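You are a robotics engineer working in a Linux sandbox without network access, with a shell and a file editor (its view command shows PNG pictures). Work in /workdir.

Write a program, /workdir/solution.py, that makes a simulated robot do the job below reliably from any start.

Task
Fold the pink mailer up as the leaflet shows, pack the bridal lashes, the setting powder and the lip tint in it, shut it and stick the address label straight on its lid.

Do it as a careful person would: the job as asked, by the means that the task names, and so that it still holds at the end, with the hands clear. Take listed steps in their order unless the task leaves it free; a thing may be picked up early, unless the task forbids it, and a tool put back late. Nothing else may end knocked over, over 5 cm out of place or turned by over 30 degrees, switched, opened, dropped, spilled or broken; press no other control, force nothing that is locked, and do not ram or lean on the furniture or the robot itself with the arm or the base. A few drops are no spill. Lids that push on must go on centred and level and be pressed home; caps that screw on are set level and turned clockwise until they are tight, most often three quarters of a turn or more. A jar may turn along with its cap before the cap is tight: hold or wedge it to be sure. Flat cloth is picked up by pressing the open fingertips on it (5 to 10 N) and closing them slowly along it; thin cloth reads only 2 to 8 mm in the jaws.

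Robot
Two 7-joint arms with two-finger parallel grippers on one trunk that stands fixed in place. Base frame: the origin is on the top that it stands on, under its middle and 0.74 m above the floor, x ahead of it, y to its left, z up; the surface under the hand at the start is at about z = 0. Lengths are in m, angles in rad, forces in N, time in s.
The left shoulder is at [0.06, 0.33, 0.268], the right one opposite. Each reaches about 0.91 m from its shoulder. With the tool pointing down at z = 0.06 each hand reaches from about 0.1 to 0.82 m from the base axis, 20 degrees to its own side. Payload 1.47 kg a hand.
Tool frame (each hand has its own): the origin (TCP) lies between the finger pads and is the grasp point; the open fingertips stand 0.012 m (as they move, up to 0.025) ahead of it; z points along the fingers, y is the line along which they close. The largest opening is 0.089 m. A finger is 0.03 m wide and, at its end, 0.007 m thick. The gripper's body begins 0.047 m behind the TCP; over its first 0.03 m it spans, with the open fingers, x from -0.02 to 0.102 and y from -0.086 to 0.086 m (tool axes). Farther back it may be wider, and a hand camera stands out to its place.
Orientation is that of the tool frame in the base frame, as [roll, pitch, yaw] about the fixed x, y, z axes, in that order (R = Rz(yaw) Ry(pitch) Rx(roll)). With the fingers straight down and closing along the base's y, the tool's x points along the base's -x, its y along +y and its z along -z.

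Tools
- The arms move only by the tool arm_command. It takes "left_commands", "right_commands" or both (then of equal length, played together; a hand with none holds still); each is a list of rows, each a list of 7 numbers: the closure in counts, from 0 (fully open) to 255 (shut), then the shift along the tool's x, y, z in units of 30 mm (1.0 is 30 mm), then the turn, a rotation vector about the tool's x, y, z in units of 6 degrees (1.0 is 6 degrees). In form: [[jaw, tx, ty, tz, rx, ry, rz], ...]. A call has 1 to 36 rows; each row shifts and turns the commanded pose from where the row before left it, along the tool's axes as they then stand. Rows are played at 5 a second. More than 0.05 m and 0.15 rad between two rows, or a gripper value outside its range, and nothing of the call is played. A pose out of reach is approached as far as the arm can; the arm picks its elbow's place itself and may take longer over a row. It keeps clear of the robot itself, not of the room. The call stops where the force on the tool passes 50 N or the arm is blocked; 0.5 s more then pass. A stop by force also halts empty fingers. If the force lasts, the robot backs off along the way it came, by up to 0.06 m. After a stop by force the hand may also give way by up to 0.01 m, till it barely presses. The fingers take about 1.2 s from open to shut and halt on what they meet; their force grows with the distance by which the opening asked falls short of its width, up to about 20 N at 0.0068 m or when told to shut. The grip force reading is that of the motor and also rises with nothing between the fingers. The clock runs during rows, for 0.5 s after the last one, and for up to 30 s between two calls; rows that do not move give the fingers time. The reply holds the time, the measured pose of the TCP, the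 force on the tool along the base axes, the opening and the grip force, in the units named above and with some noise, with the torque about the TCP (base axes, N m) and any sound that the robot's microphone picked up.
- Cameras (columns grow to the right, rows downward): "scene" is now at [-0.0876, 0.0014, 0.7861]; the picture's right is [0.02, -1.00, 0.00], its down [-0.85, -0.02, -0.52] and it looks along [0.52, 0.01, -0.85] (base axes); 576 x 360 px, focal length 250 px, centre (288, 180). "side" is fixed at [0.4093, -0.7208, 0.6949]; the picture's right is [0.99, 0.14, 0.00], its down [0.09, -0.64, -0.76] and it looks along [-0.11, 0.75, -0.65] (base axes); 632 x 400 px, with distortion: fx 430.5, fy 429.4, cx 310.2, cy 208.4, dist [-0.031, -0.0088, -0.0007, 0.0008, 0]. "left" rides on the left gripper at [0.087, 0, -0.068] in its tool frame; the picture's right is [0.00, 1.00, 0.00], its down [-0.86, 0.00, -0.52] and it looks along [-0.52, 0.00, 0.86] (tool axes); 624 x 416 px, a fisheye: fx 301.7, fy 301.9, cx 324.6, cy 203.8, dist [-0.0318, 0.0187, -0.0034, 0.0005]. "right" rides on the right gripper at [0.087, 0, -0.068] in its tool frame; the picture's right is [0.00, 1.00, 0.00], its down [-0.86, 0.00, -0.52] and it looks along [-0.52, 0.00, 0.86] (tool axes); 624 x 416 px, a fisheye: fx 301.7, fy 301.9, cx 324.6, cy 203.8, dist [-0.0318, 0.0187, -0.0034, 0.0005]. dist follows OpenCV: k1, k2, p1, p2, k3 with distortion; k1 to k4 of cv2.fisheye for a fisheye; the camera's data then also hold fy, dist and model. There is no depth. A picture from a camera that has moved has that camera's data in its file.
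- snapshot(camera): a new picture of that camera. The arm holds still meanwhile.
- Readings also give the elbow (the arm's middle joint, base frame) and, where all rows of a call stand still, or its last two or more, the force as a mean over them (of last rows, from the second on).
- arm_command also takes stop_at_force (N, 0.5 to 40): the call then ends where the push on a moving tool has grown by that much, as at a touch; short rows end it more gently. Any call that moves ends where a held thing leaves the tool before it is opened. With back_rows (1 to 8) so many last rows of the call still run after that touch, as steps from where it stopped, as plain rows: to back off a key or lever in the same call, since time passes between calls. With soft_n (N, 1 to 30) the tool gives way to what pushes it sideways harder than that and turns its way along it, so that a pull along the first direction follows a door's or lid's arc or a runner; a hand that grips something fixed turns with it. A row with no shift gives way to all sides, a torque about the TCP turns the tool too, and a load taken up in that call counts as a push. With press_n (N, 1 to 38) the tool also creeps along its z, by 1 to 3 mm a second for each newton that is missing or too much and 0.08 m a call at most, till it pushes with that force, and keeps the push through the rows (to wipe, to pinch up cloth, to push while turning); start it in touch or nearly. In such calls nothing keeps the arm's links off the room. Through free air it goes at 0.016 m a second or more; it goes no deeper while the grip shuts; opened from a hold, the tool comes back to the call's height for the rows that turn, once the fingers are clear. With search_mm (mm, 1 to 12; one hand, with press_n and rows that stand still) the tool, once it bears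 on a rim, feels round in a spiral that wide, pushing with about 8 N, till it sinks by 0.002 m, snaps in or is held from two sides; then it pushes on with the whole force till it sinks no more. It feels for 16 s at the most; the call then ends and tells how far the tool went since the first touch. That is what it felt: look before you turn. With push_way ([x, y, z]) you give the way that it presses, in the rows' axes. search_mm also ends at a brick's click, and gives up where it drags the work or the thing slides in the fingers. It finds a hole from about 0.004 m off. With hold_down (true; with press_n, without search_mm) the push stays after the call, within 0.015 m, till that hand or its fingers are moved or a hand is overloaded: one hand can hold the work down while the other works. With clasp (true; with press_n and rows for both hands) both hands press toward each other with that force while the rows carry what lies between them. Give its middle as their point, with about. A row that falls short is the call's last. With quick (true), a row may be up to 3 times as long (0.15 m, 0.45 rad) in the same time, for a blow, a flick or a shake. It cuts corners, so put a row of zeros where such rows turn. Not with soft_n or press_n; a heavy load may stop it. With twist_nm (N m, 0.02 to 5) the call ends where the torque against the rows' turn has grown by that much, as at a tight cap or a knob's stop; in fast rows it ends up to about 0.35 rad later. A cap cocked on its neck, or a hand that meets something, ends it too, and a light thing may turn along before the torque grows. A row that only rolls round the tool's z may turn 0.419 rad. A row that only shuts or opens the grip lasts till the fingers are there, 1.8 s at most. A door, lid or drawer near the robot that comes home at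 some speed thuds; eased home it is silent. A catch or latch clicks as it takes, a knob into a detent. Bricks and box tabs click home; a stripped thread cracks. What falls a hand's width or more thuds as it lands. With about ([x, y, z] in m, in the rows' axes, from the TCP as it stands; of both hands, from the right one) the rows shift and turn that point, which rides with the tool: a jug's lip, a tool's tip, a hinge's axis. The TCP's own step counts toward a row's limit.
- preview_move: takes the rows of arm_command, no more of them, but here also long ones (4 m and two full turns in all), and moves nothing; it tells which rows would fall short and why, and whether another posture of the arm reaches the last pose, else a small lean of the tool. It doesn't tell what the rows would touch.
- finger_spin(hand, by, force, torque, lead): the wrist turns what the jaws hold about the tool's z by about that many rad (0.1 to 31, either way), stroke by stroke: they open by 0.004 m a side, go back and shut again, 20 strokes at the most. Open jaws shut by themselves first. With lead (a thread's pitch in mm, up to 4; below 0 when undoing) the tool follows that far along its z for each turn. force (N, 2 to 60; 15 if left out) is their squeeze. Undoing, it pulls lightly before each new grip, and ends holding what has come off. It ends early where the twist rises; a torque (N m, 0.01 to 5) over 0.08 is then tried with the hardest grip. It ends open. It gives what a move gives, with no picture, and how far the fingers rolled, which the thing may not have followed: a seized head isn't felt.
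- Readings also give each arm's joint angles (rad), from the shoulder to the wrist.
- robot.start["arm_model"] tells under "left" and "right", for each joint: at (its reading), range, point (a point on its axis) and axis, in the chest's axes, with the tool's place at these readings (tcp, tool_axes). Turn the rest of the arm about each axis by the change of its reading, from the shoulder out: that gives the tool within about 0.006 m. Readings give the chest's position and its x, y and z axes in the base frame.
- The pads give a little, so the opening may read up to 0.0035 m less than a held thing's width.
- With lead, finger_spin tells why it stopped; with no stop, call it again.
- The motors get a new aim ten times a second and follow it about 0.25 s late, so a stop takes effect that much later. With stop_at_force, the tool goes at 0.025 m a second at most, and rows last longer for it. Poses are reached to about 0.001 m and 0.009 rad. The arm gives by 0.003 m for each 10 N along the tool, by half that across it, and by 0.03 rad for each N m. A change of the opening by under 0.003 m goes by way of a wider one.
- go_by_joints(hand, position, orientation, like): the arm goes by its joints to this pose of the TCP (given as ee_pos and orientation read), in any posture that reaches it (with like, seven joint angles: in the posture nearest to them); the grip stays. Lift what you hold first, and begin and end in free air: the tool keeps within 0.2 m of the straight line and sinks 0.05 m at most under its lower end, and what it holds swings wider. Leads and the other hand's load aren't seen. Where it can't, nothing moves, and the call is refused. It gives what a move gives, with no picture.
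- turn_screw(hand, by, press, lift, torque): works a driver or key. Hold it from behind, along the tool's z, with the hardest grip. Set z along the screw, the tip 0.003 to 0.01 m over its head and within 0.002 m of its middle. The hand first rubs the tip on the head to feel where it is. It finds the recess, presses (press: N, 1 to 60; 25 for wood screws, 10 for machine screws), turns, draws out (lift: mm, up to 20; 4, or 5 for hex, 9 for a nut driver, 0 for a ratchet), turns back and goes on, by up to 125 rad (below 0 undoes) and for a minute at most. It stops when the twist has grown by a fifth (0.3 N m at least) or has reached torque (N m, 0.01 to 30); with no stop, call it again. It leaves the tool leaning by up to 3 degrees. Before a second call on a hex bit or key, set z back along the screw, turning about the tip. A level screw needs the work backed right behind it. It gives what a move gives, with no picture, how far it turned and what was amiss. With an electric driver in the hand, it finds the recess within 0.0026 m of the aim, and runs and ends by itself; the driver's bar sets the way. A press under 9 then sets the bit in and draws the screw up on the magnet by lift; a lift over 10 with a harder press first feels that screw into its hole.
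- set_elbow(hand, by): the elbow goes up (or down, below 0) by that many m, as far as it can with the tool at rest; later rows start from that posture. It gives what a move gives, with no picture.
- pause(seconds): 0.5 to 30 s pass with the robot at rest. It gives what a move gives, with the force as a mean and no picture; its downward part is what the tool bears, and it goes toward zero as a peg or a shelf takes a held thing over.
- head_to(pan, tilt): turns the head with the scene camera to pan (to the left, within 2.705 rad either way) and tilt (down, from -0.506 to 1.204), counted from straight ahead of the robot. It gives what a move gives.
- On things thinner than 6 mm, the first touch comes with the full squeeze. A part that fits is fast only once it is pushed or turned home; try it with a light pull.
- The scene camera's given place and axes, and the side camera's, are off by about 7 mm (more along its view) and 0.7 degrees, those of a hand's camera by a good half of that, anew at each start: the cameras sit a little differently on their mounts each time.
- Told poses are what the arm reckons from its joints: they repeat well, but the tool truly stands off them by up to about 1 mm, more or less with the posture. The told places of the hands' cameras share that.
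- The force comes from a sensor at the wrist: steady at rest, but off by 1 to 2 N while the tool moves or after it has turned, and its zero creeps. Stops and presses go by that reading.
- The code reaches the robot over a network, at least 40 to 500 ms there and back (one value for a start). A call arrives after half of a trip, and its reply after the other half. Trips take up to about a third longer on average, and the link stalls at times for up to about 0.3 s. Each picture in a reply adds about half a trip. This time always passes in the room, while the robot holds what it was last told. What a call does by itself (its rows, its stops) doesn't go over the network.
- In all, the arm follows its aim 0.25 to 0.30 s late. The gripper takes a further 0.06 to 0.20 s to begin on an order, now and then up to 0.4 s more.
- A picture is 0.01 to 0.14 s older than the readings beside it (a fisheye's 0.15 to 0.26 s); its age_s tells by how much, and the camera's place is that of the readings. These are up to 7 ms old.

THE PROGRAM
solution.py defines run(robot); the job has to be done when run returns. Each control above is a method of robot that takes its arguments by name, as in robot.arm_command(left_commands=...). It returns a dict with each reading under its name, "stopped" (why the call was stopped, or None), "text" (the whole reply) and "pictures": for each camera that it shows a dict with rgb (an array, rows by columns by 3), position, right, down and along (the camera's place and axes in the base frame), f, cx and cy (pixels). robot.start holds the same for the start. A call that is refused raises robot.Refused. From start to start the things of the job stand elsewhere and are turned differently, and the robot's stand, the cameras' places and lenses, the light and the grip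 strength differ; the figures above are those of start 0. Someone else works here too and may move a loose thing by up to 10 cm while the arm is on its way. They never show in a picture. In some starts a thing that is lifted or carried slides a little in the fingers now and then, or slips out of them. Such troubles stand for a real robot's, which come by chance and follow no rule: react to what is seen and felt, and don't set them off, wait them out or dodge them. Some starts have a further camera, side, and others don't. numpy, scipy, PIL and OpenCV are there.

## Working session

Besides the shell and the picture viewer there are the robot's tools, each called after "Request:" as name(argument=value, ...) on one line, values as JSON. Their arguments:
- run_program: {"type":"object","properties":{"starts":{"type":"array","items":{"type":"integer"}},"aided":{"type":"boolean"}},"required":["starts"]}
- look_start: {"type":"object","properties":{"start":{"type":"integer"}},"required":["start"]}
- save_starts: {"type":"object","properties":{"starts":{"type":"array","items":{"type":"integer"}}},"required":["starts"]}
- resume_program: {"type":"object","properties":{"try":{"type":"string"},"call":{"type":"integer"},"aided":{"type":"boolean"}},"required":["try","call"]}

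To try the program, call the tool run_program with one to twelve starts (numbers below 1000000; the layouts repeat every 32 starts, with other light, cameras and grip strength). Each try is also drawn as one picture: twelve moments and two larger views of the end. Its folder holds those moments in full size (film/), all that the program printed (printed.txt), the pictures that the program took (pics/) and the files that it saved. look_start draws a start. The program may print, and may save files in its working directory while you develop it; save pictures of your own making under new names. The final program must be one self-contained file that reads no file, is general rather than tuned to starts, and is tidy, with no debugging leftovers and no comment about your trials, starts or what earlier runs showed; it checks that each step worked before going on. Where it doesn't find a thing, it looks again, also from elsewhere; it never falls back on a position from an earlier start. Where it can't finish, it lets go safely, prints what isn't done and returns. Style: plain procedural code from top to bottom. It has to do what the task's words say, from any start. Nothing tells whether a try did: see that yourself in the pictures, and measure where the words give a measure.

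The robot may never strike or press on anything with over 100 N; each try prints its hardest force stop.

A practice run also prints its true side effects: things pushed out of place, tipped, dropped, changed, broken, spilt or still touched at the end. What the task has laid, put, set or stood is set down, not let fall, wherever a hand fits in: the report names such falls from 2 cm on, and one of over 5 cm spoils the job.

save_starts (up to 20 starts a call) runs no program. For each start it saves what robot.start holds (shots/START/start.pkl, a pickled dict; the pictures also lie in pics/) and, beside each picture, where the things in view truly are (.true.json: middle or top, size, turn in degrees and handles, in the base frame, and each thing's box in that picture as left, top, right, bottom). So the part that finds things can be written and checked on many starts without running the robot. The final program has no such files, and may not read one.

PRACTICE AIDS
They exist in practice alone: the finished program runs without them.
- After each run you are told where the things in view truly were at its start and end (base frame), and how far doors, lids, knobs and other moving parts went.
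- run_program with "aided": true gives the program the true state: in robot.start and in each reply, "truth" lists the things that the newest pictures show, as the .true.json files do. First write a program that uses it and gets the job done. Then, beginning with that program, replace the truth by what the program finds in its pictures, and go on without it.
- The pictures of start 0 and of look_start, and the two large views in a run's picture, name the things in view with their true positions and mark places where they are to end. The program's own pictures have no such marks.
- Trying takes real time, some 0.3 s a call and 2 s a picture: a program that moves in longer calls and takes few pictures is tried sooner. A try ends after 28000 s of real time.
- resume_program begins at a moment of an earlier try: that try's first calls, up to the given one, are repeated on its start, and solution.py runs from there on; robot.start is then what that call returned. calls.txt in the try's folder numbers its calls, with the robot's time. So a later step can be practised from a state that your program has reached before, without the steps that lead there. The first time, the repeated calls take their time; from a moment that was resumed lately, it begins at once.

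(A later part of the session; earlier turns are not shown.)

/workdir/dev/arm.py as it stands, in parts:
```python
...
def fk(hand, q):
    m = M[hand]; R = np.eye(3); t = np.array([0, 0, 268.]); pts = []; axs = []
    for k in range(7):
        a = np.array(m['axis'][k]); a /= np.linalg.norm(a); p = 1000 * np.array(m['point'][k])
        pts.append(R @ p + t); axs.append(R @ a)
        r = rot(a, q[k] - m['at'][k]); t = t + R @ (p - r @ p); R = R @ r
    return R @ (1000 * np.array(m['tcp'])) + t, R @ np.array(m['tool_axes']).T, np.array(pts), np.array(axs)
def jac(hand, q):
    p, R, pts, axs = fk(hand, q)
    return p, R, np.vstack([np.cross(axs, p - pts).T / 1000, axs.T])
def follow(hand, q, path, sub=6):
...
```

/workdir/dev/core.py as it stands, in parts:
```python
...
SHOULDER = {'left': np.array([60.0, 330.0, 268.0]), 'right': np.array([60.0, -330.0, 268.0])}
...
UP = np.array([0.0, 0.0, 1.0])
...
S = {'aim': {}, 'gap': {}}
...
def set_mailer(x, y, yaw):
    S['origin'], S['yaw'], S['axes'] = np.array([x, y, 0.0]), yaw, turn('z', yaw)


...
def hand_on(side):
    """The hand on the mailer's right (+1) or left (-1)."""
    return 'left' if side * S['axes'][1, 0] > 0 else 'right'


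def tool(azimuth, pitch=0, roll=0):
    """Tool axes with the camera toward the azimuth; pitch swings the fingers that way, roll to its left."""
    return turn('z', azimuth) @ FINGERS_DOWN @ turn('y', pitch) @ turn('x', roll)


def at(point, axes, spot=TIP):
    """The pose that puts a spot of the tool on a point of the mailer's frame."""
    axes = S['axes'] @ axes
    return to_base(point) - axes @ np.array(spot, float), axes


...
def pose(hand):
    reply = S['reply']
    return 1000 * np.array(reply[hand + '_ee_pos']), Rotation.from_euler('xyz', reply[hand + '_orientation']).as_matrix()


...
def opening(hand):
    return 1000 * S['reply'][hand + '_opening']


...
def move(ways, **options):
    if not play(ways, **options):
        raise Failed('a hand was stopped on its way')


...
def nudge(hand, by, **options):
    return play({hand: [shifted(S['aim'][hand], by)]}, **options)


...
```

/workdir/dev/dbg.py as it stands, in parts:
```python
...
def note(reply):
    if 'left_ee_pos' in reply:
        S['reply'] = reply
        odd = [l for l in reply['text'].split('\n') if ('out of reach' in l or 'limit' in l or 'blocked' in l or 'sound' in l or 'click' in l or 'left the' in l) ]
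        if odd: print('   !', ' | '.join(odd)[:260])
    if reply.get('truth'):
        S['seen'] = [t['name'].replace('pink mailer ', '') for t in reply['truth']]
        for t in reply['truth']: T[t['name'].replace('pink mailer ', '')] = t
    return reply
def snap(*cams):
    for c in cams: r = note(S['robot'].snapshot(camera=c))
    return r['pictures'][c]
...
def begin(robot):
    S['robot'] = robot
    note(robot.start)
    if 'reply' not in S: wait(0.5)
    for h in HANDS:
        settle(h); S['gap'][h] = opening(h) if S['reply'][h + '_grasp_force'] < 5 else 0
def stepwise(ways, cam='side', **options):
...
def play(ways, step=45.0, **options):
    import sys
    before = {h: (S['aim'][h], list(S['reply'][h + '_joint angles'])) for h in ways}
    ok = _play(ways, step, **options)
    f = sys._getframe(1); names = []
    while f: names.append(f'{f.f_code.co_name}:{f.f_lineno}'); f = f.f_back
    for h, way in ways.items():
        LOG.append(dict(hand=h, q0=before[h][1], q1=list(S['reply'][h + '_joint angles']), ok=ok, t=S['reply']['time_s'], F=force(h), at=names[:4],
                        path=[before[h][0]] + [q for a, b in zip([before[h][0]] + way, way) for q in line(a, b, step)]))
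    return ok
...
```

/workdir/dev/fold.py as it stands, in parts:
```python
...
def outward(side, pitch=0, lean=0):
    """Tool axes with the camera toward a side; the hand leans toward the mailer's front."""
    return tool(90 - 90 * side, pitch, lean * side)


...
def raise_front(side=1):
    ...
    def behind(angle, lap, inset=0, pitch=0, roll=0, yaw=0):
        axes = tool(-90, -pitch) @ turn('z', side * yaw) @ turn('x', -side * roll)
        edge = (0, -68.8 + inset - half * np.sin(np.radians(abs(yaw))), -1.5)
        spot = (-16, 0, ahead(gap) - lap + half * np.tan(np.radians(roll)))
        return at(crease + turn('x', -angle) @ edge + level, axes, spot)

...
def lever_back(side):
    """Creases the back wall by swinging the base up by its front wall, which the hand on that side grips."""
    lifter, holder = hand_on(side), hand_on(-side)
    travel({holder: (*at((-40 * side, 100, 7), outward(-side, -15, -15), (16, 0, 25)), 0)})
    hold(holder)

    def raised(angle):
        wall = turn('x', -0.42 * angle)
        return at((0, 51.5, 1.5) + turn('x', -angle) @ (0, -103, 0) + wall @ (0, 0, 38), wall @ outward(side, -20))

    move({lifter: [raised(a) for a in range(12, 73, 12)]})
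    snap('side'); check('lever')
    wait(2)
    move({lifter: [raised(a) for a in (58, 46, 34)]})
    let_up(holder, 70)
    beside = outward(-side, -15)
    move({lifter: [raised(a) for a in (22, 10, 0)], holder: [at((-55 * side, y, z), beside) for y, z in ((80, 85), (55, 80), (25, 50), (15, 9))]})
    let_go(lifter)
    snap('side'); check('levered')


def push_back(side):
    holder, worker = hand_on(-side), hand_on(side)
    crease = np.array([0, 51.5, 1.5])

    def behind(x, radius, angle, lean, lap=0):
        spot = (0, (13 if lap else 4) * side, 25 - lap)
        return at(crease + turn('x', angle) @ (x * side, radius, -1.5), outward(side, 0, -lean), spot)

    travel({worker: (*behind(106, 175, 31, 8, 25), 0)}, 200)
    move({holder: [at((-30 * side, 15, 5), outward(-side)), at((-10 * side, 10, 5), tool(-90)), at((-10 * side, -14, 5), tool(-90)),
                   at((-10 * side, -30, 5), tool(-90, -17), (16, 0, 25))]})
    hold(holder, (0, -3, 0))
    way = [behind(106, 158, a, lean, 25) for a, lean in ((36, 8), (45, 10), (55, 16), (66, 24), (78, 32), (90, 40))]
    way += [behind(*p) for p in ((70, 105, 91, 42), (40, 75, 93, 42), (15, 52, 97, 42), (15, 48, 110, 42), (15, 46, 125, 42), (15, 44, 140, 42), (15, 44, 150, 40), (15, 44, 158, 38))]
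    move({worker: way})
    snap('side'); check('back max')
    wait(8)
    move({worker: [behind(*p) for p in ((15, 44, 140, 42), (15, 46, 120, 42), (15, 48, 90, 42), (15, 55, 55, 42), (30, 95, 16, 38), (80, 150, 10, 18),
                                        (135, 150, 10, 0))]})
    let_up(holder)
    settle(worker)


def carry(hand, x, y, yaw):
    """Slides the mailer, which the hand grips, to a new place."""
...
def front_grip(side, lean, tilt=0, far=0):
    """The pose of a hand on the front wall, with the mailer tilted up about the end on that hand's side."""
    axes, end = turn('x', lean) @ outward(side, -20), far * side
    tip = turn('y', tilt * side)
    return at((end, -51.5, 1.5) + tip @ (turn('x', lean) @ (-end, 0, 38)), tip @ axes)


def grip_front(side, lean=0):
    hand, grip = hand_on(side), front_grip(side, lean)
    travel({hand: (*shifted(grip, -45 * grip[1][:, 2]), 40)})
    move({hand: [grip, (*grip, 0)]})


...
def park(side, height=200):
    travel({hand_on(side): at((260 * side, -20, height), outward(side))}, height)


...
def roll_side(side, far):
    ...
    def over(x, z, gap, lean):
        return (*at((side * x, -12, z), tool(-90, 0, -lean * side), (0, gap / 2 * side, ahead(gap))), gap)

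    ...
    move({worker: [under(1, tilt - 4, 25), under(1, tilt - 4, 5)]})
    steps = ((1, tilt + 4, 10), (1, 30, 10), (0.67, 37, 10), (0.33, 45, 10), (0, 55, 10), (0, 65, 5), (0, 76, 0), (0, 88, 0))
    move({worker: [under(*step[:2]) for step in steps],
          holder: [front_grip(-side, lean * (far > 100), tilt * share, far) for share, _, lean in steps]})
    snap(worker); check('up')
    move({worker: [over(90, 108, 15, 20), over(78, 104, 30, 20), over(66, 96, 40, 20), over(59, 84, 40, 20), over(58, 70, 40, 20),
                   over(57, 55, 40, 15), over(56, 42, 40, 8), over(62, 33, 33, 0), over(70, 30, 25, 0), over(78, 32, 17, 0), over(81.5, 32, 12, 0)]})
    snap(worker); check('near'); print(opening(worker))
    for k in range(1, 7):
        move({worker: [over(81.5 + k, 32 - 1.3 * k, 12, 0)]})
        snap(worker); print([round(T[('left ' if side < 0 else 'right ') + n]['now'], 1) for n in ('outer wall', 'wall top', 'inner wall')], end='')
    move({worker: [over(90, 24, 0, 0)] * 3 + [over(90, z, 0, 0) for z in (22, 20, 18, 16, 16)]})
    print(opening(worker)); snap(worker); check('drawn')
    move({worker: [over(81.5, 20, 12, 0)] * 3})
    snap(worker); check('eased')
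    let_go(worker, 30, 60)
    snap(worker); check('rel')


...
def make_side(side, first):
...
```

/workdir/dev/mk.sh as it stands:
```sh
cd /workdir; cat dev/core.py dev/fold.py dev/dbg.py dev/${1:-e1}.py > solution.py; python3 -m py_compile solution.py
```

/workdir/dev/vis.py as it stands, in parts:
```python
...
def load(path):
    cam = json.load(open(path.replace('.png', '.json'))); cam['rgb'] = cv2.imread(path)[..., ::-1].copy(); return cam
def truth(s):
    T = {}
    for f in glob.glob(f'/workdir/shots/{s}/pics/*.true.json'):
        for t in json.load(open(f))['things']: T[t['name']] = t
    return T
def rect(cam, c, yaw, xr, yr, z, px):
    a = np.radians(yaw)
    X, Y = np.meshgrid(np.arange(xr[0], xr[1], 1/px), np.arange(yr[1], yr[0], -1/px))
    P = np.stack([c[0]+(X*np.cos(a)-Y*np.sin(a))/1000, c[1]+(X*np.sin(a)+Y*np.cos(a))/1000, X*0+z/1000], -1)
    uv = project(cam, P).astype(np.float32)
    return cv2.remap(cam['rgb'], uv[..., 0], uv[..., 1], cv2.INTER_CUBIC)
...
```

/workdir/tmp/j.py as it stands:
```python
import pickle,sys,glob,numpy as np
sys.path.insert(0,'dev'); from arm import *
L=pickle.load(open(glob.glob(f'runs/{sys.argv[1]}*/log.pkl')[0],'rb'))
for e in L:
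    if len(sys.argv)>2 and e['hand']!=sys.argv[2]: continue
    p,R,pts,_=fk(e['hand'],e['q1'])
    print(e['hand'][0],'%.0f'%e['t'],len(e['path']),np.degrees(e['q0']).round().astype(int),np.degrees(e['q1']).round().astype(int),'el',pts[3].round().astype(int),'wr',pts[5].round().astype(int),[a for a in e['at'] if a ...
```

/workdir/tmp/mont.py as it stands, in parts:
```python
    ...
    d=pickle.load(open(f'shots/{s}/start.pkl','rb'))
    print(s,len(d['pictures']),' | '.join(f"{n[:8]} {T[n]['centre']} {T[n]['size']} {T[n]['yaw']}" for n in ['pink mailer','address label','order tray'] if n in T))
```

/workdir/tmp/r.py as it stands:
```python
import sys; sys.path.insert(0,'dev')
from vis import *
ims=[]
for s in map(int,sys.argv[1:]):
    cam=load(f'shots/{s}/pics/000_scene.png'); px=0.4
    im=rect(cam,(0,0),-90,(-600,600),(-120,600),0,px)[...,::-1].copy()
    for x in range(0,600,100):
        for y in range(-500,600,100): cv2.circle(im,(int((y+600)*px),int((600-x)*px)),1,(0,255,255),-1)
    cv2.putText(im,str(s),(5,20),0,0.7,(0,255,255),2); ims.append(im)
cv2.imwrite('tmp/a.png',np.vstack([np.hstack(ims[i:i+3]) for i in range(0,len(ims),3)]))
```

```bash
cd /workdir
cat > dev/dry.py <<'E'
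import sys, numpy as np
sys.path.insert(0, '/workdir/dev')
from arm import *
BOXES = [((-16, -13, -18), (16, 13, 25)), ((-16, -49, -47), (16, 49, -30)), ((-32, -50, -100), (32, 50, -47)), ((-56, -22, -118), (0, 22, -80)),
         ((70, -20, -96), (108, 20, -64)), ((-38, -38, -285), (38, 38, -100))]
PTS = np.vstack([np.stack(np.meshgrid(*[np.linspace(a, b, max(2, int((b - a) / 25) + 1)) for a, b in zip(*bx)]), -1).reshape(-1, 3) for bx in BOXES])
def gap(pose, P):
    L = (P - pose[0]) @ pose[1]
    return min(np.linalg.norm(np.maximum(np.maximum(np.array(a) - L, L - np.array(b)), 0), axis=1).min() for a, b in BOXES)
POST = np.array([(75, y, z) for y in (-25, 0, 25) for z in (100, 122)] + [(52 * np.cos(a), 52 * np.sin(a), z) for a in np.linspace(-2, 2, 9) for z in (20, 60)]
                + [(45 - 0.15 * (z - 120), y, z) for y in (-18, 18) for z in range(120, 700, 30)])
def ik(hand, pose):
    p, R = pose; w = p - 247 * R[:, 2] - fk(hand, np.zeros(7))[2][1]
    q = np.array([np.arctan2(w[1], w[0]), 0, 0, 2.3, 0, 0.85, 0]); start = fk(hand, q)[:2]
    ax = np.cross(start[1][:, 2], R[:, 2]); ang = np.arctan2(np.linalg.norm(ax), start[1][:, 2] @ R[:, 2])
    R1 = Rot.from_rotvec(ax / (np.linalg.norm(ax) + 1e-9) * ang).as_matrix() @ start[1]
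    for a, b in ((start, (p, R1)), ((p, R1), pose), (pose, pose)):
        v = Rot.from_matrix(b[1] @ a[1].T).as_rotvec()
        for k in np.linspace(0, 1, 13)[1:]:
            pp, RR, J = jac(hand, q); J[:, 2] = 0
            e = np.r_[(a[0] + (b[0] - a[0]) * k - pp) / 1000, Rot.from_matrix(Rot.from_rotvec(v * k).as_matrix() @ a[1] @ RR.T).as_rotvec()]
            q = q + J.T @ np.linalg.solve(J @ J.T + 1e-5 * np.eye(6), e)
    q[6] = (q[6] + np.pi) % (2 * np.pi) - np.pi
    return q
class Fake:
    class Refused(Exception): pass
    def __init__(s, start=0, verbose=False, obstacles=None):
        d = pickle.load(open(f'/workdir/shots/{start}/start.pkl', 'rb'))
        s.q = {h: np.array(d[h + '_joint angles']) for h in ('left', 'right')}
        s.aim = {h: fk(h, s.q[h])[:2] for h in s.q}; s.aim = {h: (p, Rot.from_matrix(R).as_matrix()) for h, (p, R) in s.aim.items()}
        s.jaw = {h: 0 for h in s.q}; s.t = 0; s.verbose = verbose; s.obstacles = obstacles or {}
        s.start = dict(d, **s.reply())
    def reply(s, stopped=None):
        r = dict(time_s=s.t, stopped=stopped, text='click')
        for h, (p, R) in s.aim.items():
            r.update({h + '_ee_pos': p / 1000, h + '_orientation': Rot.from_matrix(R).as_euler('xyz'), h + '_force': np.zeros(3), h + '_joint angles': s.q[h],
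                      h + '_opening': max(0.003, 0.0888 * (1 - s.jaw[h] / 255)), h + '_grasp_force': 0})
        return r
    def pause(s, seconds): s.t += seconds; return s.reply()
    def head_to(s, **k): return s.reply()
    def snapshot(s, camera): return dict(pictures={camera: None})
    def set_elbow(s, hand, by): s.q[hand] = ik(hand, s.aim[hand]); return s.reply()
    def go_by_joints(s, hand, position, orientation, like=None):
        s.aim[hand] = (1000 * np.array(position), Rot.from_euler('xyz', orientation).as_matrix()); return s.set_elbow(hand, 0)
    def arm_command(s, left_commands=None, right_commands=None, stop_at_force=None, **o):
        cmd = {h: c for h, c in (('left', left_commands), ('right', right_commands)) if c}; Q = {h: [] for h in cmd}; stopped = None; near = {}
        for k in range(len(list(cmd.values())[0])):
            s.t += 0.2
            for h, c in cmd.items():
                p, R = s.aim[h]; r = np.array(c[k]); s.jaw[h] = r[0]
                new = (p + R @ r[1:4] * 30, R @ Rot.from_rotvec(np.radians(6 * r[4:])).as_matrix())
                s.q[h] = follow(h, s.q[h], [s.aim[h], new], 3)[-1]; s.aim[h] = new; Q[h].append(s.q[h])
                if stop_at_force and (new[0] + new[1][:, 2] * 24)[2] < 0: stopped = 'force'
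                other = s.aim['left' if h == 'right' else 'right']
                for n, P in dict(hand=PTS @ other[1].T + other[0], post=POST, **s.obstacles).items(): near[n] = min(near.get(n, 999), gap(new, P))
            if stopped: break
        s.t += 0.7
        f = sys._getframe(1)
        while f.f_code.co_name in ('play', 'move', 'travel', 'nudge', 'hold', 'let_up'): f = f.f_back
        for h in cmd:
            q = np.degrees(Q[h]); w = []
            for n, v, bad in (('j3', abs(q[:, 2]).max(), 60), ('j4', q[:, 3].max(), 174), ('j5', abs(q[:, 4]).max(), 150), ('j7', abs(q[:, 6]).max(), 170),
                              ('jump', abs(np.diff(q, axis=0)).max() if len(q) > 1 else 0, 35)):
                if v > bad: w.append(f'{n}={v:.0f}')
            w += [f'{n}:{v:.0f}' for n, v in near.items() if v < 20]
            if w or s.verbose: print(h[0], f'{f.f_code.co_name}:{f.f_lineno}', q[-1].round().astype(int), *w)
        return s.reply(stopped)
def program(files=('core', 'fold')):
    G = {}
    for f in files: exec(compile(open(f'/workdir/dev/{f}.py').read(), f, 'exec'), G)
    G['snap'] = G['check'] = G['print'] = lambda *a, **k: None
    return G
def begin(G, robot):
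    G['S']['robot'] = robot; G['note'](robot.start)
    for h in G['HANDS']: G['settle'](h); G['S']['gap'][h] = 88
E
python3 - <<'E'
s=open('dev/fold.py').read()
s=s.replace("at((-40 * side, 100, 7), outward(-side, -15, -15), (16, 0, 25))","at((-55 * side, 90, 7), outward(-side, 0, -8))")
s=s.replace("wall @ (0, 0, 38), wall @ outward(side, -20))","wall @ (55 * side, 0, 38), wall @ outward(side))").replace("range(12, 73, 12)","(11, 22, 33, 44, 55, 68)")
s=s.replace("beside = outward(-side, -15)","beside = outward(-side)").replace("at((-55 * side, y, z), beside)","at((-70 * side, y, z), beside)")
s=s.replace('''def grip_front(side, lean=0):
    hand, grip = hand_on(side), front_grip(side, lean)
''','''def grip_front(side, middle=True):
    hand, grip = hand_on(side), front_grip(side, 0) if middle else at((55 * side, -51.5, 39.5), outward(side))
''')
s=s.replace("behind(106, 175, 31, 8, 25)","behind(106, 180, 29, 8, 30)").replace("behind(106, 158, a, lean, 25) for a, lean in ((36, 8)","behind(106, 162, a, lean, 30) for a, lean in ((34, 8)")
a=s.index("    for k in range(1, 7):"); b=s.index("    move({worker: [over(90, 24, 0, 0)]")
s=s[:a]+"    move({worker: [over(81.5 + k, 32 - 1.3 * k, 12, 0) for k in np.arange(0, 6.1, 0.5)]})\n"+s[b:]
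open('dev/fold.py','w').write(s)
open('tmp/d.py','w').write('''
import sys; sys.path.insert(0,'dev')
from dry import *
G=program(); globals().update({k:v for k,v in G.items() if k!='print'})
X,Y=map(float,sys.argv[1:3])
begin(G,Fake(0,len(sys.argv)>3)); set_mailer(304,50,94)
raise_front(); park(1); grip_front(-1,0); carry('right',X,Y,90); lever_back(-1); push_back(-1); make_side(-1,1)
print(S['reply']['time_s'])
''')
E
python3 tmp/d.py 365 45 v; python3 tmp/d.py 365 -40
```

```text
l raise_front:17 [ 26  -4  20 161   4  23  48]
l raise_front:18 [ 26  -4  20 161   3  23  48]
l raise_front:18 [ 26  -4  20 161   3  23  48]
r raise_front:29 [ 58  28 -17 117  13  37  32]
r touch_table:11 [ 57  29 -16 117  13  36  31]
r raise_front:31 [ 58  28 -16 118  13  36  32]
r raise_front:37 [ 60  22 -17 120  10  39  32]
r raise_front:40 [ 54  25 -12 115  23  63  24] hand:16
r raise_front:43 [ 58  22 -16 117  12  45  30]
l raise_front:44 [ 27  -8  20 160   6  28  46]
l park:124 [ -5 -48   8 155   6  72  92]
r grip_front:113 [ 72   6 -24 132   3  43 131]
r grip_front:114 [ 71  12 -23 134   8  36 128]
r carry:101 [ 66  18 -24 126  12  38 124]
l lever_back:51 [ -8 -12  64 165  15  16 132] j3=64
l lever_back:52 [ -9 -11  65 165  14  16 133] j3=65
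l lever_back:52 [ -9 -11  65 165  14  16 133] j3=65
r lever_back:58 [ 80 -12 -21 147 -49  39 187] j7=187 hand:16
r lever_back:61 [ 79   1 -31 138 -19  32 153] j7=178 hand:16
l lever_back:62 [  8 -30  48 162  26  37 122]
l lever_back:64 [-11   5  46 152  -7  25 132]
r lever_back:64 [ 68  18 -26 126  13  39 123]
r let_go:119 [ 70  12 -28 124   8  45 126]
r push_back:77 [ 78 -23  -2 167 -15  35 179] j7=179 post:12
l push_back:78 [-19  36  57 124 -25  53  54]
l push_back:80 [-19  36  57 124 -25  53  54]
l push_back:80 [-19  36  57 124 -25  53  54]
r push_back:83 [ 49  16  13 139 -83  36 225] j7=229 hand:10
r push_back:86 [ 70 -19  -4 171  -2  28 159] j7=232 post:0
l push_back:88 [-21  33  60 124 -22  55  53]
r park:124 [ 57 -29 -33 140 -17  66 124]
l grip_front:113 [-47   5  78 142  26  29  99] j3=78
l grip_front:114 [-28  18  60 142   7  19 113]
r fold_ears:139 [106 -21 -88 163  14  11  93] j3=88
r fold_ears:142 [ 162  -28 -126  133    5   43  118] j3=127
r fold_ears:145 [109 -20 -86 163  22   9  91] j3=128
r fold_ears:142 [ 197  -13 -157  148    4    3  126] j3=157
r fold_ears:145 [ 124  -19 -103  155   23   13   87] j3=155
r right_back_wall:152 [ 63 -27   9 164  -6  39 166] j3=77
r right_back_wall:153 [ 47 -24  11 159 -30  35 170] j7=170
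r make_side:202 [ 61 -26   6 162  -7  41 161]
r roll_side:170 [ 74 -52 -68 155 -37  50  39] j3=68
l roll_side:171 [-49  23  74 137  19  35  98] j3=74
r roll_side:172 [ 88 -42 -86 158 -43  32  41] j3=86
l roll_side:174 [-28  18  59 142   7  19 113] j3=74
r roll_side:174 [110 -34 -78 148 -31  32  56] j3=80
r roll_side:177 [ 156  -23 -115  136  -34   39   67] j3=116 hand:12
r roll_side:180 [ 157  -23 -117  137  -35   38   67] j3=117
r roll_side:181 [ 159  -25 -119  136  -37   37   69] j3=119
r roll_side:183 [ 159  -25 -118  136  -37   38   69] j3=118
r let_go:119 [ 143  -16 -101  135  -23   45   60] j3=118
r right_back_wall:152 [ 87 -27 -17 164 -23  42 179] j3=82 j7=179
r right_back_wall:153 [ 74 -24 -17 157 -45  41 182] j7=182
r make_side:205 [ 85 -27 -20 161 -24  44 174] j7=179
r press_tab:191 [ 166   -1 -123  137   -1   40   44] j3=123 j7=173 jump=47
r press_tab:192 [ 166   -4 -123  137   -6   41   47] j3=123
r press_tab:193 [ 165    0 -122  136    0   44   43] j3=122
l let_go:119 [-47   7  79 142  22  28 102] j3=79
152.59999999999974
r raise_front:40 [ 54  25 -12 115  23  63  24] hand:16
l lever_back:51 [-75  -7 134 151  -5  19 154] j3=134 jump=56
l lever_back:52 [-75  -7 134 151  -5  19 154] j3=134
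l lever_back:52 [-75  -7 134 151  -5  19 154] j3=134
r lever_back:58 [ 60 -27 -11 162 -49  36 178] j7=178 hand:16
r lever_back:61 [ 66 -10 -28 150 -27  31 150] j7=171 hand:16
l lever_back:62 [-74  11 132 149 -25  37 168] j3=132
l lever_back:64 [-80 -19 129 139  29  32 115] j3=129
r push_back:77 [ 71 -50   2 182  -9  46 168] j4=182
l push_back:78 [-115  -31  156  111   29   57   24] j3=156
l push_back:80 [-115  -31  156  111   29   57   24] j3=156
l push_back:80 [-114  -31  156  111   29   57   24] j3=156
r push_back:83 [-11  13  65 152 -98  41 230] j3=70 j4=181 j7=234 hand:10
r push_back:86 [ 61 -45  -9 185 -10  40 152] j3=71 j4=185 j7=234 post:6
l push_back:88 [-114  -28  155  111   27   59   25] j3=155
r park:124 [ 56 -39 -42 143 -27  71 120] j4=182
l grip_front:113 [-104  -12  144  131   42   33   97] j3=153
l grip_front:114 [-107  -20  149  128   53   31   90] j3=149
r fold_ears:139 [ 81 -32 -90 165 -22  20 103] j3=90
r fold_ears:142 [ 134  -33 -111  141  -10   45  120] j3=112 j4=176
r fold_ears:145 [ 82 -31 -87 166 -18  18 104] j3=112
r fold_ears:142 [ 147  -11 -121  157   -8    2  123] j3=121
r fold_ears:145 [ 96 -30 -98 158 -15  20 101] j3=113
r right_back_wall:152 [ 63 -52   2 178  -7  50 159] j3=82 j4=178
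r right_back_wall:153 [ 44 -43   3 172 -27  36 157] j4=178
r make_side:202 [ 59 -48  -1 175 -10  49 154] j4=175
r roll_side:170 [ 70 -76 -73 152 -53  73  39] j3=73
l roll_side:171 [-117  -16  149  125   59   48   80] j3=149
r roll_side:172 [ 74 -75 -87 155 -66  63  43] j3=87
l roll_side:174 [-107  -20  149  128   53   30   90] j3=149
r roll_side:174 [ 98 -67 -78 151 -59  57  65] j3=83
r roll_side:177 [123 -52 -91 142 -66  60  79] j3=92 hand:12
r roll_side:180 [123 -52 -93 143 -67  59  79] j3=93
r roll_side:181 [125 -53 -95 143 -68  58  80] j3=95
r roll_side:183 [125 -52 -94 142 -67  59  80] j3=94
r let_go:119 [118 -52 -81 141 -59  66  76] j3=94
r right_back_wall:152 [ 81 -54 -21 177 -30  55 175] j3=74 j4=177 j7=175
r right_back_wall:153 [ 69 -45 -23 170 -51  47 174] j4=177 j7=175
r make_side:205 [ 78 -51 -25 173 -32  55 170] j7=172
r press_tab:191 [117 -47 -81 143 -56  62  74] j3=81
r press_tab:192 [117 -47 -81 143 -56  62  74] j3=81
r press_tab:193 [115 -48 -77 142 -53  65  73] j3=77
l let_go:119 [-104  -12  144  131   42   33   97] j3=149
152.79999999999976
```

```bash
cd /workdir && cat > tmp/t.py <<'E'
import sys; sys.path.insert(0,'dev')
from vis import *
ims=[]
for s in range(32):
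    T=truth(s)
    f=lambda n: (lambda t: '(%4d,%4d,%4d)'%(1000*t['centre'][0],1000*t['centre'][1],t.get('yaw',999)) if t else '-')(T.get(n))
    cam=load(f'shots/{s}/pics/000_scene.png')
    im=rect(cam,(0,0),-90,(-600,600),(-100,650),0,0.32)
    g=im.astype(int); green=(g[...,1]>g[...,0]+2)&(g[...,1]>g[...,2])
    rows=np.where(green.mean(1)>0.12)[0]
    print(s,'M',f('pink mailer'),'T',f('order tray'),'L',f('address label'),'edge',round(650-rows[0]/0.32))
    cv2.putText(im,str(s),(4,14),0,0.5,(255,255,0),1)
    if T['pink mailer']['yaw']>0: ims.append(im[40:215])
ims+= [ims[0]*0]*2
cv2.imwrite('tmp/a.png',np.vstack([np.hstack(ims[i:i+4]) for i in range(0,24,4)])[...,::-1])
E
python3 tmp/t.py
```

```text
0 M ( 304,  50,  94) T ( 297,-287,  89) L ( 313, 386,  79) edge 484
1 M ( 281, -53, 103) T - L ( 398, 292,  61) edge 488
2 M ( 220, -11,  83) T ( 330,-397,   1) L ( 285, 375, 126) edge 434
3 M ( 274,  45,  69) T ( 294,-288,  90) L ( 303, 414,  90) edge 484
4 M ( 241, -79,  63) T - L ( 331, 326,  70) edge 434
5 M ( 275, -71,  62) T - L ( 407, 290,  94) edge 481
6 M ( 113, 135, -86) T - L (  73,-189, -85) edge 650
7 M (  85, 156, -98) T ( 114, 538, -88) L (  95,-164, -63) edge 650
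8 M ( 119, 165, -79) T ( 110, 491, -92) L (  13,-161, -91) edge 650
9 M ( 108,-166, -79) T - L (  22,-465,-110) edge 650
10 M ( 292,  70, 112) T ( 371,-362,-178) L ( 337, 412, 104) edge 475
11 M (  76,-174, -89) T - L (  -3,-468,-106) edge 650
12 M ( 299,  85, 110) T ( 295,-290,  90) L ( 405, 376,  87) edge 475
13 M ( 260,  21,  75) T ( 260,-341,  91) L ( 276, 324, 107) edge 438
14 M ( 222, -29, 116) T - L ( 288, 357, 108) edge 428
15 M ( 312,  64, 109) T ( 295,-290,  90) L ( 390, 410, 114) edge 500
16 M ( 130, 165, -60) T ( 105, 490, -90) L (  91,-215, -69) edge 650
17 M ( 313,  13, 119) T ( 372,-359,-176) L ( 305, 325,  54) edge 488
18 M (  69, 164, -88) T - L ( 101,-183, -67) edge 650
19 M ( 111, 164, -65) T (  93, 541, -88) L (  39,-121, -87) edge 650
20 M ( 208,  62,  97) T ( 266,-347,-172) L ( 288, 421,  93) edge 397
21 M ( 295,  -8, 117) T - L ( 398, 320, 116) edge 494Traceback (most recent call last):
  File "/workdir/tmp/t.py", line 11, in <module>
    print(s,'M',f('pink mailer'),'T',f('order tray'),'L',f('address label'),'edge',round(650-rows[0]/0.32))
                                                                                             ~~~~^^^
IndexError: index 0 is out of bounds for axis 0 with size 0
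```

View /workdir/tmp/a.png

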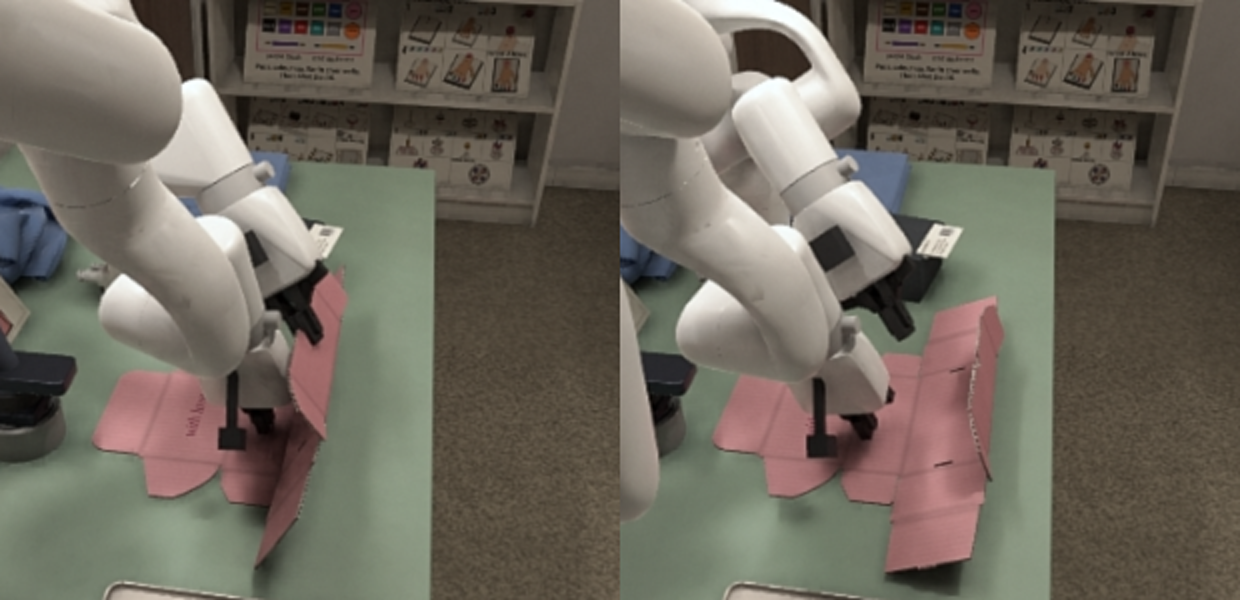

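```bash
cd /workdir && sed -i 's/g\[...,0\]+2)/g[...,0]*0.95)/' tmp/t.py && python3 tmp/t.py | tail -10
```

```text
22 M ( 315,  -2,  60) T ( 295,-390,  90) L ( 382, 285,  94) edge 481
23 M ( 122,-159,-108) T - L (  57,-494, -82) edge 650
24 M ( 185,  27,  93) T ( 272,-364,-178) L ( 288, 402,  83) edge 397
25 M ( 261, -16,  96) T - L ( 305, 328,  83) edge 434
26 M ( 313,  26, 116) T ( 308,-291,  90) L ( 344, 365,  78) edge 497
27 M ( 237, -61,  73) T - L ( 283, 340, 102) edge 438
28 M ( 280,  45,  84) T ( 254,-334,  91) L ( 313, 369,  97) edge 438
29 M ( 127,-141,-107) T - L (  24,-496, -73) edge 650
30 M ( 289, -54,  88) T - L ( 342, 297, 117) edge 650
31 M ( 329,  65, 126) T ( 318,-291, -91) L ( 361, 364,  86) edge 650
```

View /workdir/tmp/a.png

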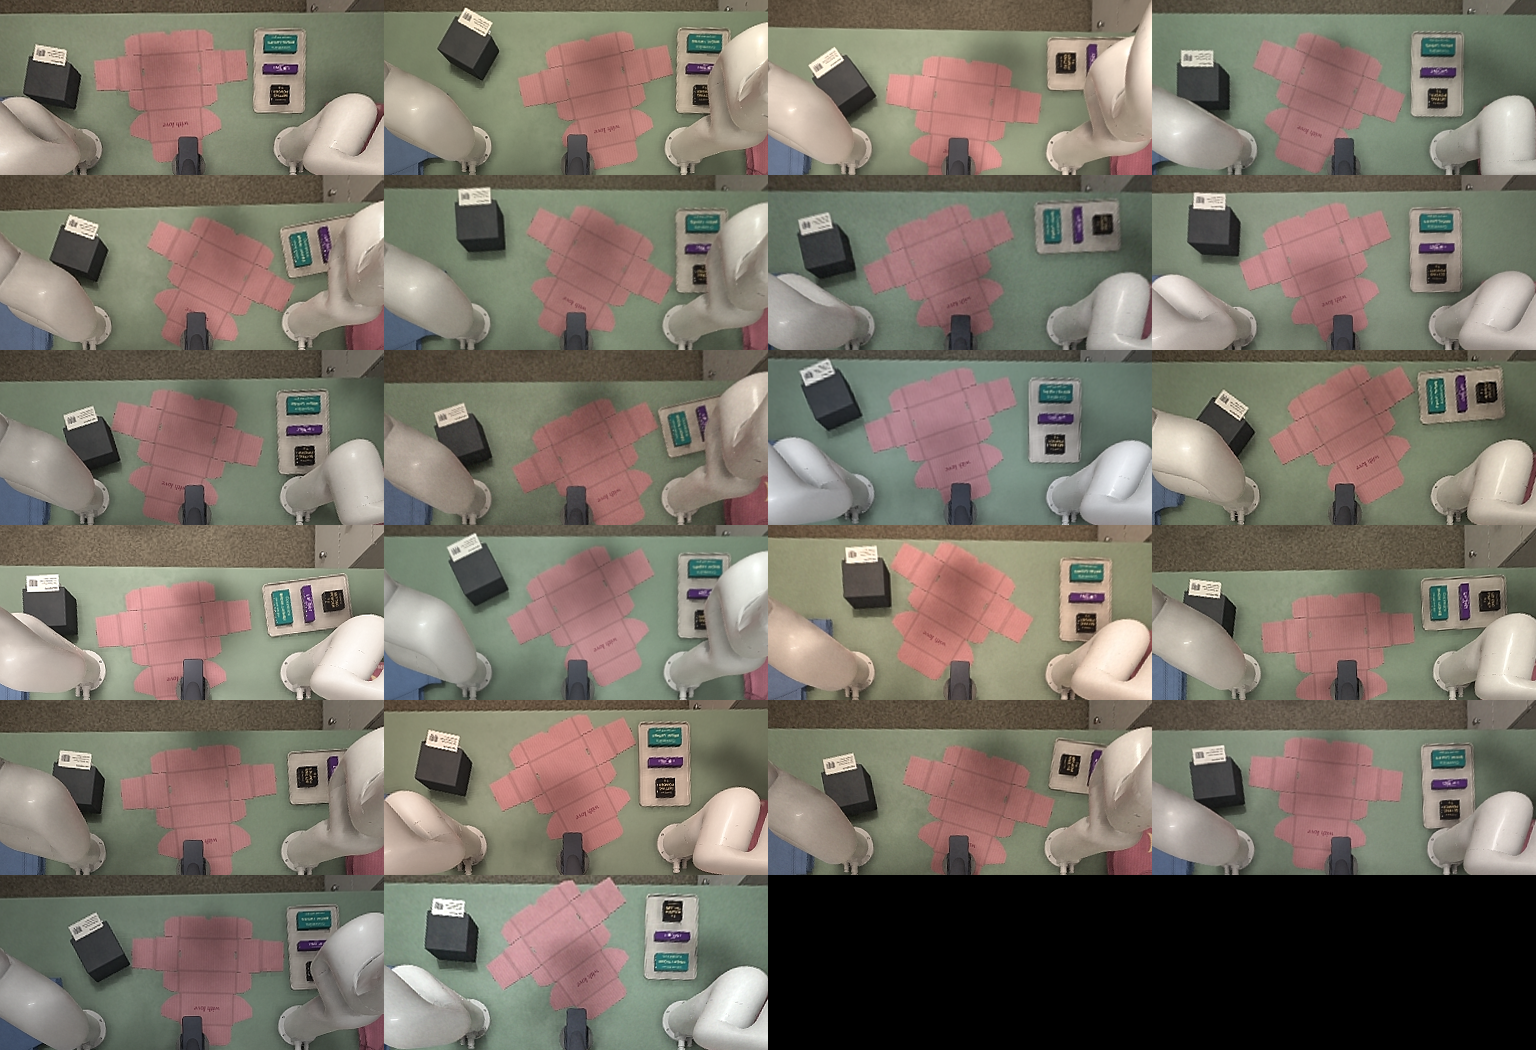

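```bash
cd /workdir
sed -n 32,42p runs/047_start0/calls.txt | tr '\n' ';'; cat > dev/e2.py <<'E'

def trial(robot):
    begin(robot)
    def q(tag): print(tag, S['reply']['time_s'], np.degrees(S['reply']['right_joint angles']).round(), pose('right')[0], S['reply']['stopped'], S['reply']['text'][:100].replace('\n', ' '))
    nudge('right', 120 * UP); q('a')
    note(robot.set_elbow(hand='right', by=0.1)); q('elbow')
    note(robot.set_elbow(hand='right', by=0.1)); q('elbow')
    for goal in ((250, -150, 300), (330, -330, 300)):
        p, R = np.array(goal, float), tool(-60, -10, 10)
        out = p - 247 * R[:, 2] - SHOULDER['right']; rad = np.arctan2(out[1], out[0])
        note(robot.go_by_joints(hand='right', position=(p / 1000).tolist(), orientation=Rotation.from_matrix(R).as_euler('xyz').tolist(), like=[rad, -0.3, 0, 2.4, 0, 1.0, rad + 1.05])); q('joints')
    note(robot.set_elbow(hand='right', by=-0.02)); q('elbow')
    note(robot.set_elbow(hand='right', by=0.1)); q('elbow')
    snap('side')
E
sh dev/mk.sh e2
```

```text
32 76.7 s arm_command;33 79.3 s arm_command;34 81.0 s arm_command;35 81.2 s snapshot;36 84.7 s arm_command;37 89.1 s arm_command;38 90.2 s arm_command;39 91.3 s arm_command;40 92.6 s arm_command;41 92.8 s snapshot;
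```

Request:
resume_program(try="047_start0", call=35, aided=true)

```text
start 0: the program ran to its end; ended at 93 s after 8 calls; force stops 0; side effects: gift is still touched; picture: runs/048_start0/film.png
truly, at the start (base frame, m): pink mailer middle [0.304, 0.05, 0.002], turned 94.0 degrees; bridal lashes middle [0.377, -0.289, 0.013], turned 89.0 degrees; pink mailer inside top [0.3, 0.05, 0.003], turned 94.0 degrees; setting powder middle [0.221, -0.285, 0.013], turned 89.0 degrees; lip tint middle [0.299, -0.287, 0.014], turned 89.0 degrees; address label middle [0.313, 0.386, 0.076], turned 79.0 degrees; pink mailer right front ear middle [0.381, 0.168, 0.002], turned to -0.0 degrees (shut 90.0, open 0.0); pink mailer front wall middle [0.39, 0.056, 0.002], turned to 0.0 degrees (shut 90.0, open 0.0); pink mailer right outer wall middle [0.296, 0.178, 0.002], turned to -0.0 degrees (shut 90.0, open 0.0); order tray middle [0.297, -0.287, 0.006], turned 89.0 degrees; pink mailer right wall top middle [0.294, 0.215, 0.002], turned to -0.0 degrees (shut 90.0, open 0.0); pink mailer left inner wall middle [0.317, -0.152, 0.002], turned to -0.0 degrees (shut 90.0, open 0.0); pink mailer right inner wall middle [0.291, 0.252, 0.002], turned to -0.0 degrees (shut 90.0, open 0.0); pink mailer left front ear middle [0.396, -0.057, 0.002], turned to -0.0 degrees (shut 90.0, open 0.0); pink mailer left wall top middle [0.315, -0.116, 0.002], turned to -0.0 degrees (shut 90.0, open 0.0); pink mailer right back ear middle [0.213, 0.157, 0.002], turned to 0.0 degrees (shut 90.0, open 0.0)
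truly, at the end (base frame, m): pink mailer middle [0.383, 0.045, 0.004], turned 90.0 degrees; bridal lashes middle [0.377, -0.289, 0.013], turned 89.0 degrees; pink mailer inside top [0.379, 0.045, 0.005], turned 90.0 degrees; setting powder middle [0.221, -0.285, 0.013], turned 89.0 degrees; lip tint middle [0.299, -0.287, 0.014], turned 89.0 degrees; address label middle [0.313, 0.386, 0.076], turned 79.0 degrees; pink mailer right outer wall middle [0.383, 0.173, 0.004], turned to 0.5 degrees (shut 90.0, open 0.0); pink mailer right back ear middle [0.303, 0.158, 0.017], turned to 0.4 degrees (shut 90.0, open 0.0); pink mailer right front ear middle [0.44, 0.157, 0.039], turned to -10.5 degrees (shut 90.0, open 0.0); pink mailer front wall middle [0.435, 0.045, 0.041], turned to 85.8 degrees (shut 90.0, open 0.0); pink mailer back wall middle [0.301, 0.045, 0.018], turned to 30.2 degrees (shut 90.0, open 0.0); pink mailer right wall top middle [0.383, 0.211, 0.005], turned to -0.0 degrees (shut 90.0, open 0.0); pink mailer right inner wall middle [0.384, 0.248, 0.005], turned to -0.0 degrees (shut 90.0, open 0.0); pink mailer right lid wing middle [0.227, 0.153, 0.057], turned to 0.6 degrees (shut 90.0, open 0.0); pink mailer lid middle [0.226, 0.045, 0.057], turned to 0.2 degrees (shut 90.0, open 0.0); pink mailer left back ear middle [0.302, -0.067, 0.017], turned to 0.1 degrees (shut 90.0, open 0.0)
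truly, parts that move: pink mailer right front ear turns from 90 (shut) to 0 (open) degrees: -0 at the start, -10.5 to -0 on the way, -10.5 at the end; pink mailer front wall turns from 90 (shut) to 0 (open) degrees: 0 at the start, 0 to 89.8 on the way, 85.8 at the end; pink mailer right outer wall turns from 90 (shut) to 0 (open) degrees: -0 at the start, -0 to 1.3 on the way, 0.5 at the end; pink mailer right wall top turns from 90 (shut) to 0 (open) degrees: -0 at the start, -0 to -0 on the way, -0 at the end; pink mailer left inner wall turns from 90 (shut) to 0 (open) degrees: -0 at the start, -0 to -0 on the way, -0 at the end; pink mailer right inner wall turns from 90 (shut) to 0 (open) degrees: -0 at the start, -0 to -0 on the way, -0 at the end; pink mailer left front ear turns from 90 (shut) to 0 (open) degrees: -0 at the start, -10.5 to -0 on the way, -10.5 at the end; pink mailer left wall top turns from 90 (shut) to 0 (open) degrees: -0 at the start, -0 to -0 on the way, -0 at the end
a 82.9 [-49.  18.  91. 122.  -4.  45. 133.] [435.5  20.4 224.9] None time_s: 82.9 left_ee_pos: [0.3693, 0.1068, 0.0325] left_orientation: [-3.14, 0.264, 1.571] left_forc
   ! right hand out of reach, approached as far as the arm can: row 1
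elbow 84.0 [-49.  13.  90. 122.   3.  45. 128.] [435.7  20.6 225.4] None time_s: 84.0 left_ee_pos: [0.3694, 0.1067, 0.0325] left_orientation: [-3.14, 0.264, 1.571] left_forc
   ! right hand out of reach, approached as far as the arm can: row 1
elbow 85.2 [-47.   6.  87. 122.  13.  46. 121.] [435.8  20.4 225.4] None time_s: 85.2 left_ee_pos: [0.3694, 0.1067, 0.0325] left_orientation: [-3.14, 0.264, 1.571] left_forc
joints 87.8 [ 34. -55.   1. 150.  10.  74.  94.] [ 249.8 -150.3  299.8] None time_s: 87.8 left_ee_pos: [0.3694, 0.1067, 0.0326] left_orientation: [-3.14, 0.264, 1.571] left_forc
joints 89.7 [-11. -44.  -1. 143.  14.  80.  47.] [ 330.1 -330.1  299.9] None time_s: 89.7 left_ee_pos: [0.3694, 0.1067, 0.0326] left_orientation: [-3.14, 0.264, 1.571] left_forc
elbow 91.2 [ 20. -49. -22. 144.  -3.  78.  65.] [ 330.3 -329.7  299.8] None time_s: 91.2 left_ee_pos: [0.3694, 0.1067, 0.0325] left_orientation: [-3.14, 0.264, 1.571] left_forc
   ! right hand out of reach, approached as far as the arm can: row 1
elbow 92.5 [  1. -45.  -9. 143.   8.  79.  54.] [ 330.3 -329.9  299.8] None time_s: 92.5 left_ee_pos: [0.3694, 0.1068, 0.0326] left_orientation: [-3.14, 0.264, 1.571] left_forc
```

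```bash
cd /workdir
python3 - <<'E'
s=open('dev/dry.py').read()
s=s.replace("            if w or s.verbose: print(","            if s.verbose is None: s.bad += [f'{h[0]}.{f.f_code.co_name[:6]}{f.f_lineno}:' + ','.join(w)] * bool(w)\n            elif w or s.verbose: print(").replace("s.t = 0;","s.t = 0; s.bad = [];").replace("abs(q[:, 2]).max(), 60","abs(q[:, 2]).max(), 150")
s+='''
def scan(stage, poses, files=('core', 'fold'), **kw):
    G = program(files); travel = G['travel']
    def fresh(goals, *a, **k):
        robot = G['S']['robot']
        for h, g in goals.items(): robot.aim[h] = g[:2]; G['note'](robot.set_elbow(h, 0)); G['settle'](h)
    G['travel'] = fresh
    for p in poses:
        robot = Fake(0, None, **kw); begin(G, robot); G['set_mailer'](*p)
        fresh({'left': (np.array([350, 400, 300.]), G['tool'](0)), 'right': (np.array([350, -400, 300.]), G['tool'](0))})
        exec(stage, G); print(p, *robot.bad)
'''
open('dev/dry.py','w').write(s)
E
cat > tmp/d.py <<'E'
import sys; sys.path.insert(0,'dev')
from dry import *
scan('grip_front(-1,0); lever_back(-1); push_back(-1)', [(x,y,w) for x,y in ((340,60),(385,0),(435,-20),(435,50)) for w in (90,105,120,135)])
E
python3 tmp/d.py
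```

```text
(340, 60, 90) r.lever_58:j7=186,hand:16 r.lever_61:j7=178,hand:16 r.push_b83:j7=181,hand:10,post:10 r.push_b86:j7=197,post:0
(340, 60, 105) l.lever_52:j7=179 l.lever_52:j7=179 r.lever_58:hand:16 r.lever_61:hand:16 l.lever_62:j7=187 l.lever_64:j7=213 l.push_b78:j7=327 l.push_b80:j7=327 l.push_b80:j7=327 r.push_b83:j7=228,hand:10 r.push_b86:j4=176,j7=232,post:0 l.push_b88:j7=325
(340, 60, 120) r.lever_58:hand:16 r.lever_61:hand:16 l.lever_64:j7=195 l.push_b78:j7=317 l.push_b80:j7=317 l.push_b80:j7=317 r.push_b83:j4=176,hand:10 r.push_b86:j4=184 l.push_b88:j7=315
(340, 60, 135) r.lever_58:hand:16 r.lever_61:hand:16 l.lever_64:j7=177 l.push_b78:j7=307 l.push_b80:j7=307 l.push_b80:j7=307 r.push_b83:hand:10 r.push_b86:j4=185 l.push_b88:j7=304
(385, 0, 90) r.lever_58:j7=174,hand:16 r.lever_61:hand:16 r.push_b83:j7=231,hand:10 r.push_b86:j4=177,j7=233,post:0
(385, 0, 105) l.lever_52:j7=178 l.lever_52:j7=178 r.lever_58:hand:16 r.lever_61:hand:16 l.lever_62:j7=174 r.push_b83:j4=179,j7=174,hand:10 r.push_b86:j4=184,j7=181
(385, 0, 120) r.lever_58:hand:16 r.lever_61:hand:16 l.lever_62:j7=171 l.lever_64:j7=197 l.push_b78:j7=306 l.push_b80:j7=306 l.push_b80:j7=306 r.push_b83:j4=178,hand:10 r.push_b86:j4=183,jump=41 l.push_b88:j7=305
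(385, 0, 135) r.lever_58:hand:16 r.lever_61:hand:16 l.lever_64:j7=178 l.push_b78:j7=295 l.push_b80:j7=295 l.push_b80:j7=294 r.push_b83:jump=35,hand:10 r.push_b86:j4=186,jump=46 l.push_b88:j7=294
(435, -20, 90) r.lever_58:hand:16 r.lever_61:hand:16 r.push_b83:j7=228,hand:10 r.push_b86:j4=175,j7=232
(435, -20, 105) l.lever_52:j7=172 l.lever_52:j7=172 r.lever_58:hand:16 r.lever_61:hand:16 r.push_b83:j4=175,hand:10 r.push_b86:j4=183
(435, -20, 120) l.lever_52:j7=171 l.lever_52:j7=171 r.lever_58:hand:16 r.lever_61:hand:16 l.lever_62:j7=175 l.lever_64:j7=199 l.push_b78:j7=300 l.push_b80:j7=300 l.push_b80:j7=300 r.push_b83:hand:10 r.push_b86:j4=184 l.push_b88:j7=300
(435, -20, 135) r.lever_58:hand:16 r.lever_61:hand:16 l.lever_64:j7=181 l.push_b78:j7=288 l.push_b80:j7=288 l.push_b80:j7=288 r.push_b83:j5=155,jump=43,hand:10 r.push_b86:j4=182,j5=158,jump=90 l.push_b88:j7=288
(435, 50, 90) r.lever_58:j7=176,hand:16 r.lever_61:hand:16 r.push_b83:j7=224,hand:10 r.push_b86:j7=229
(435, 50, 105) r.lever_58:hand:16 r.lever_61:hand:16 r.push_b83:j7=221,jump=35,hand:10 r.push_b86:j7=230,jump=37
(435, 50, 120) l.lever_52:j7=175 l.lever_52:j7=175 r.lever_58:hand:16 r.lever_61:hand:16 l.lever_62:j7=181 l.lever_64:j7=207 l.push_b78:j7=311 l.push_b80:j7=311 l.push_b80:j7=311 r.push_b83:hand:10 r.push_b86:j4=174,jump=65 l.push_b88:j7=311
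(435, 50, 135) r.lever_58:hand:16 r.lever_61:hand:16 l.lever_64:j7=189 l.push_b78:j7=300 l.push_b80:j7=300 l.push_b80:j7=300 r.push_b83:j5=162,jump=61,hand:10 r.push_b86:j4=174,j5=168,jump=101 l.push_b88:j7=300
```

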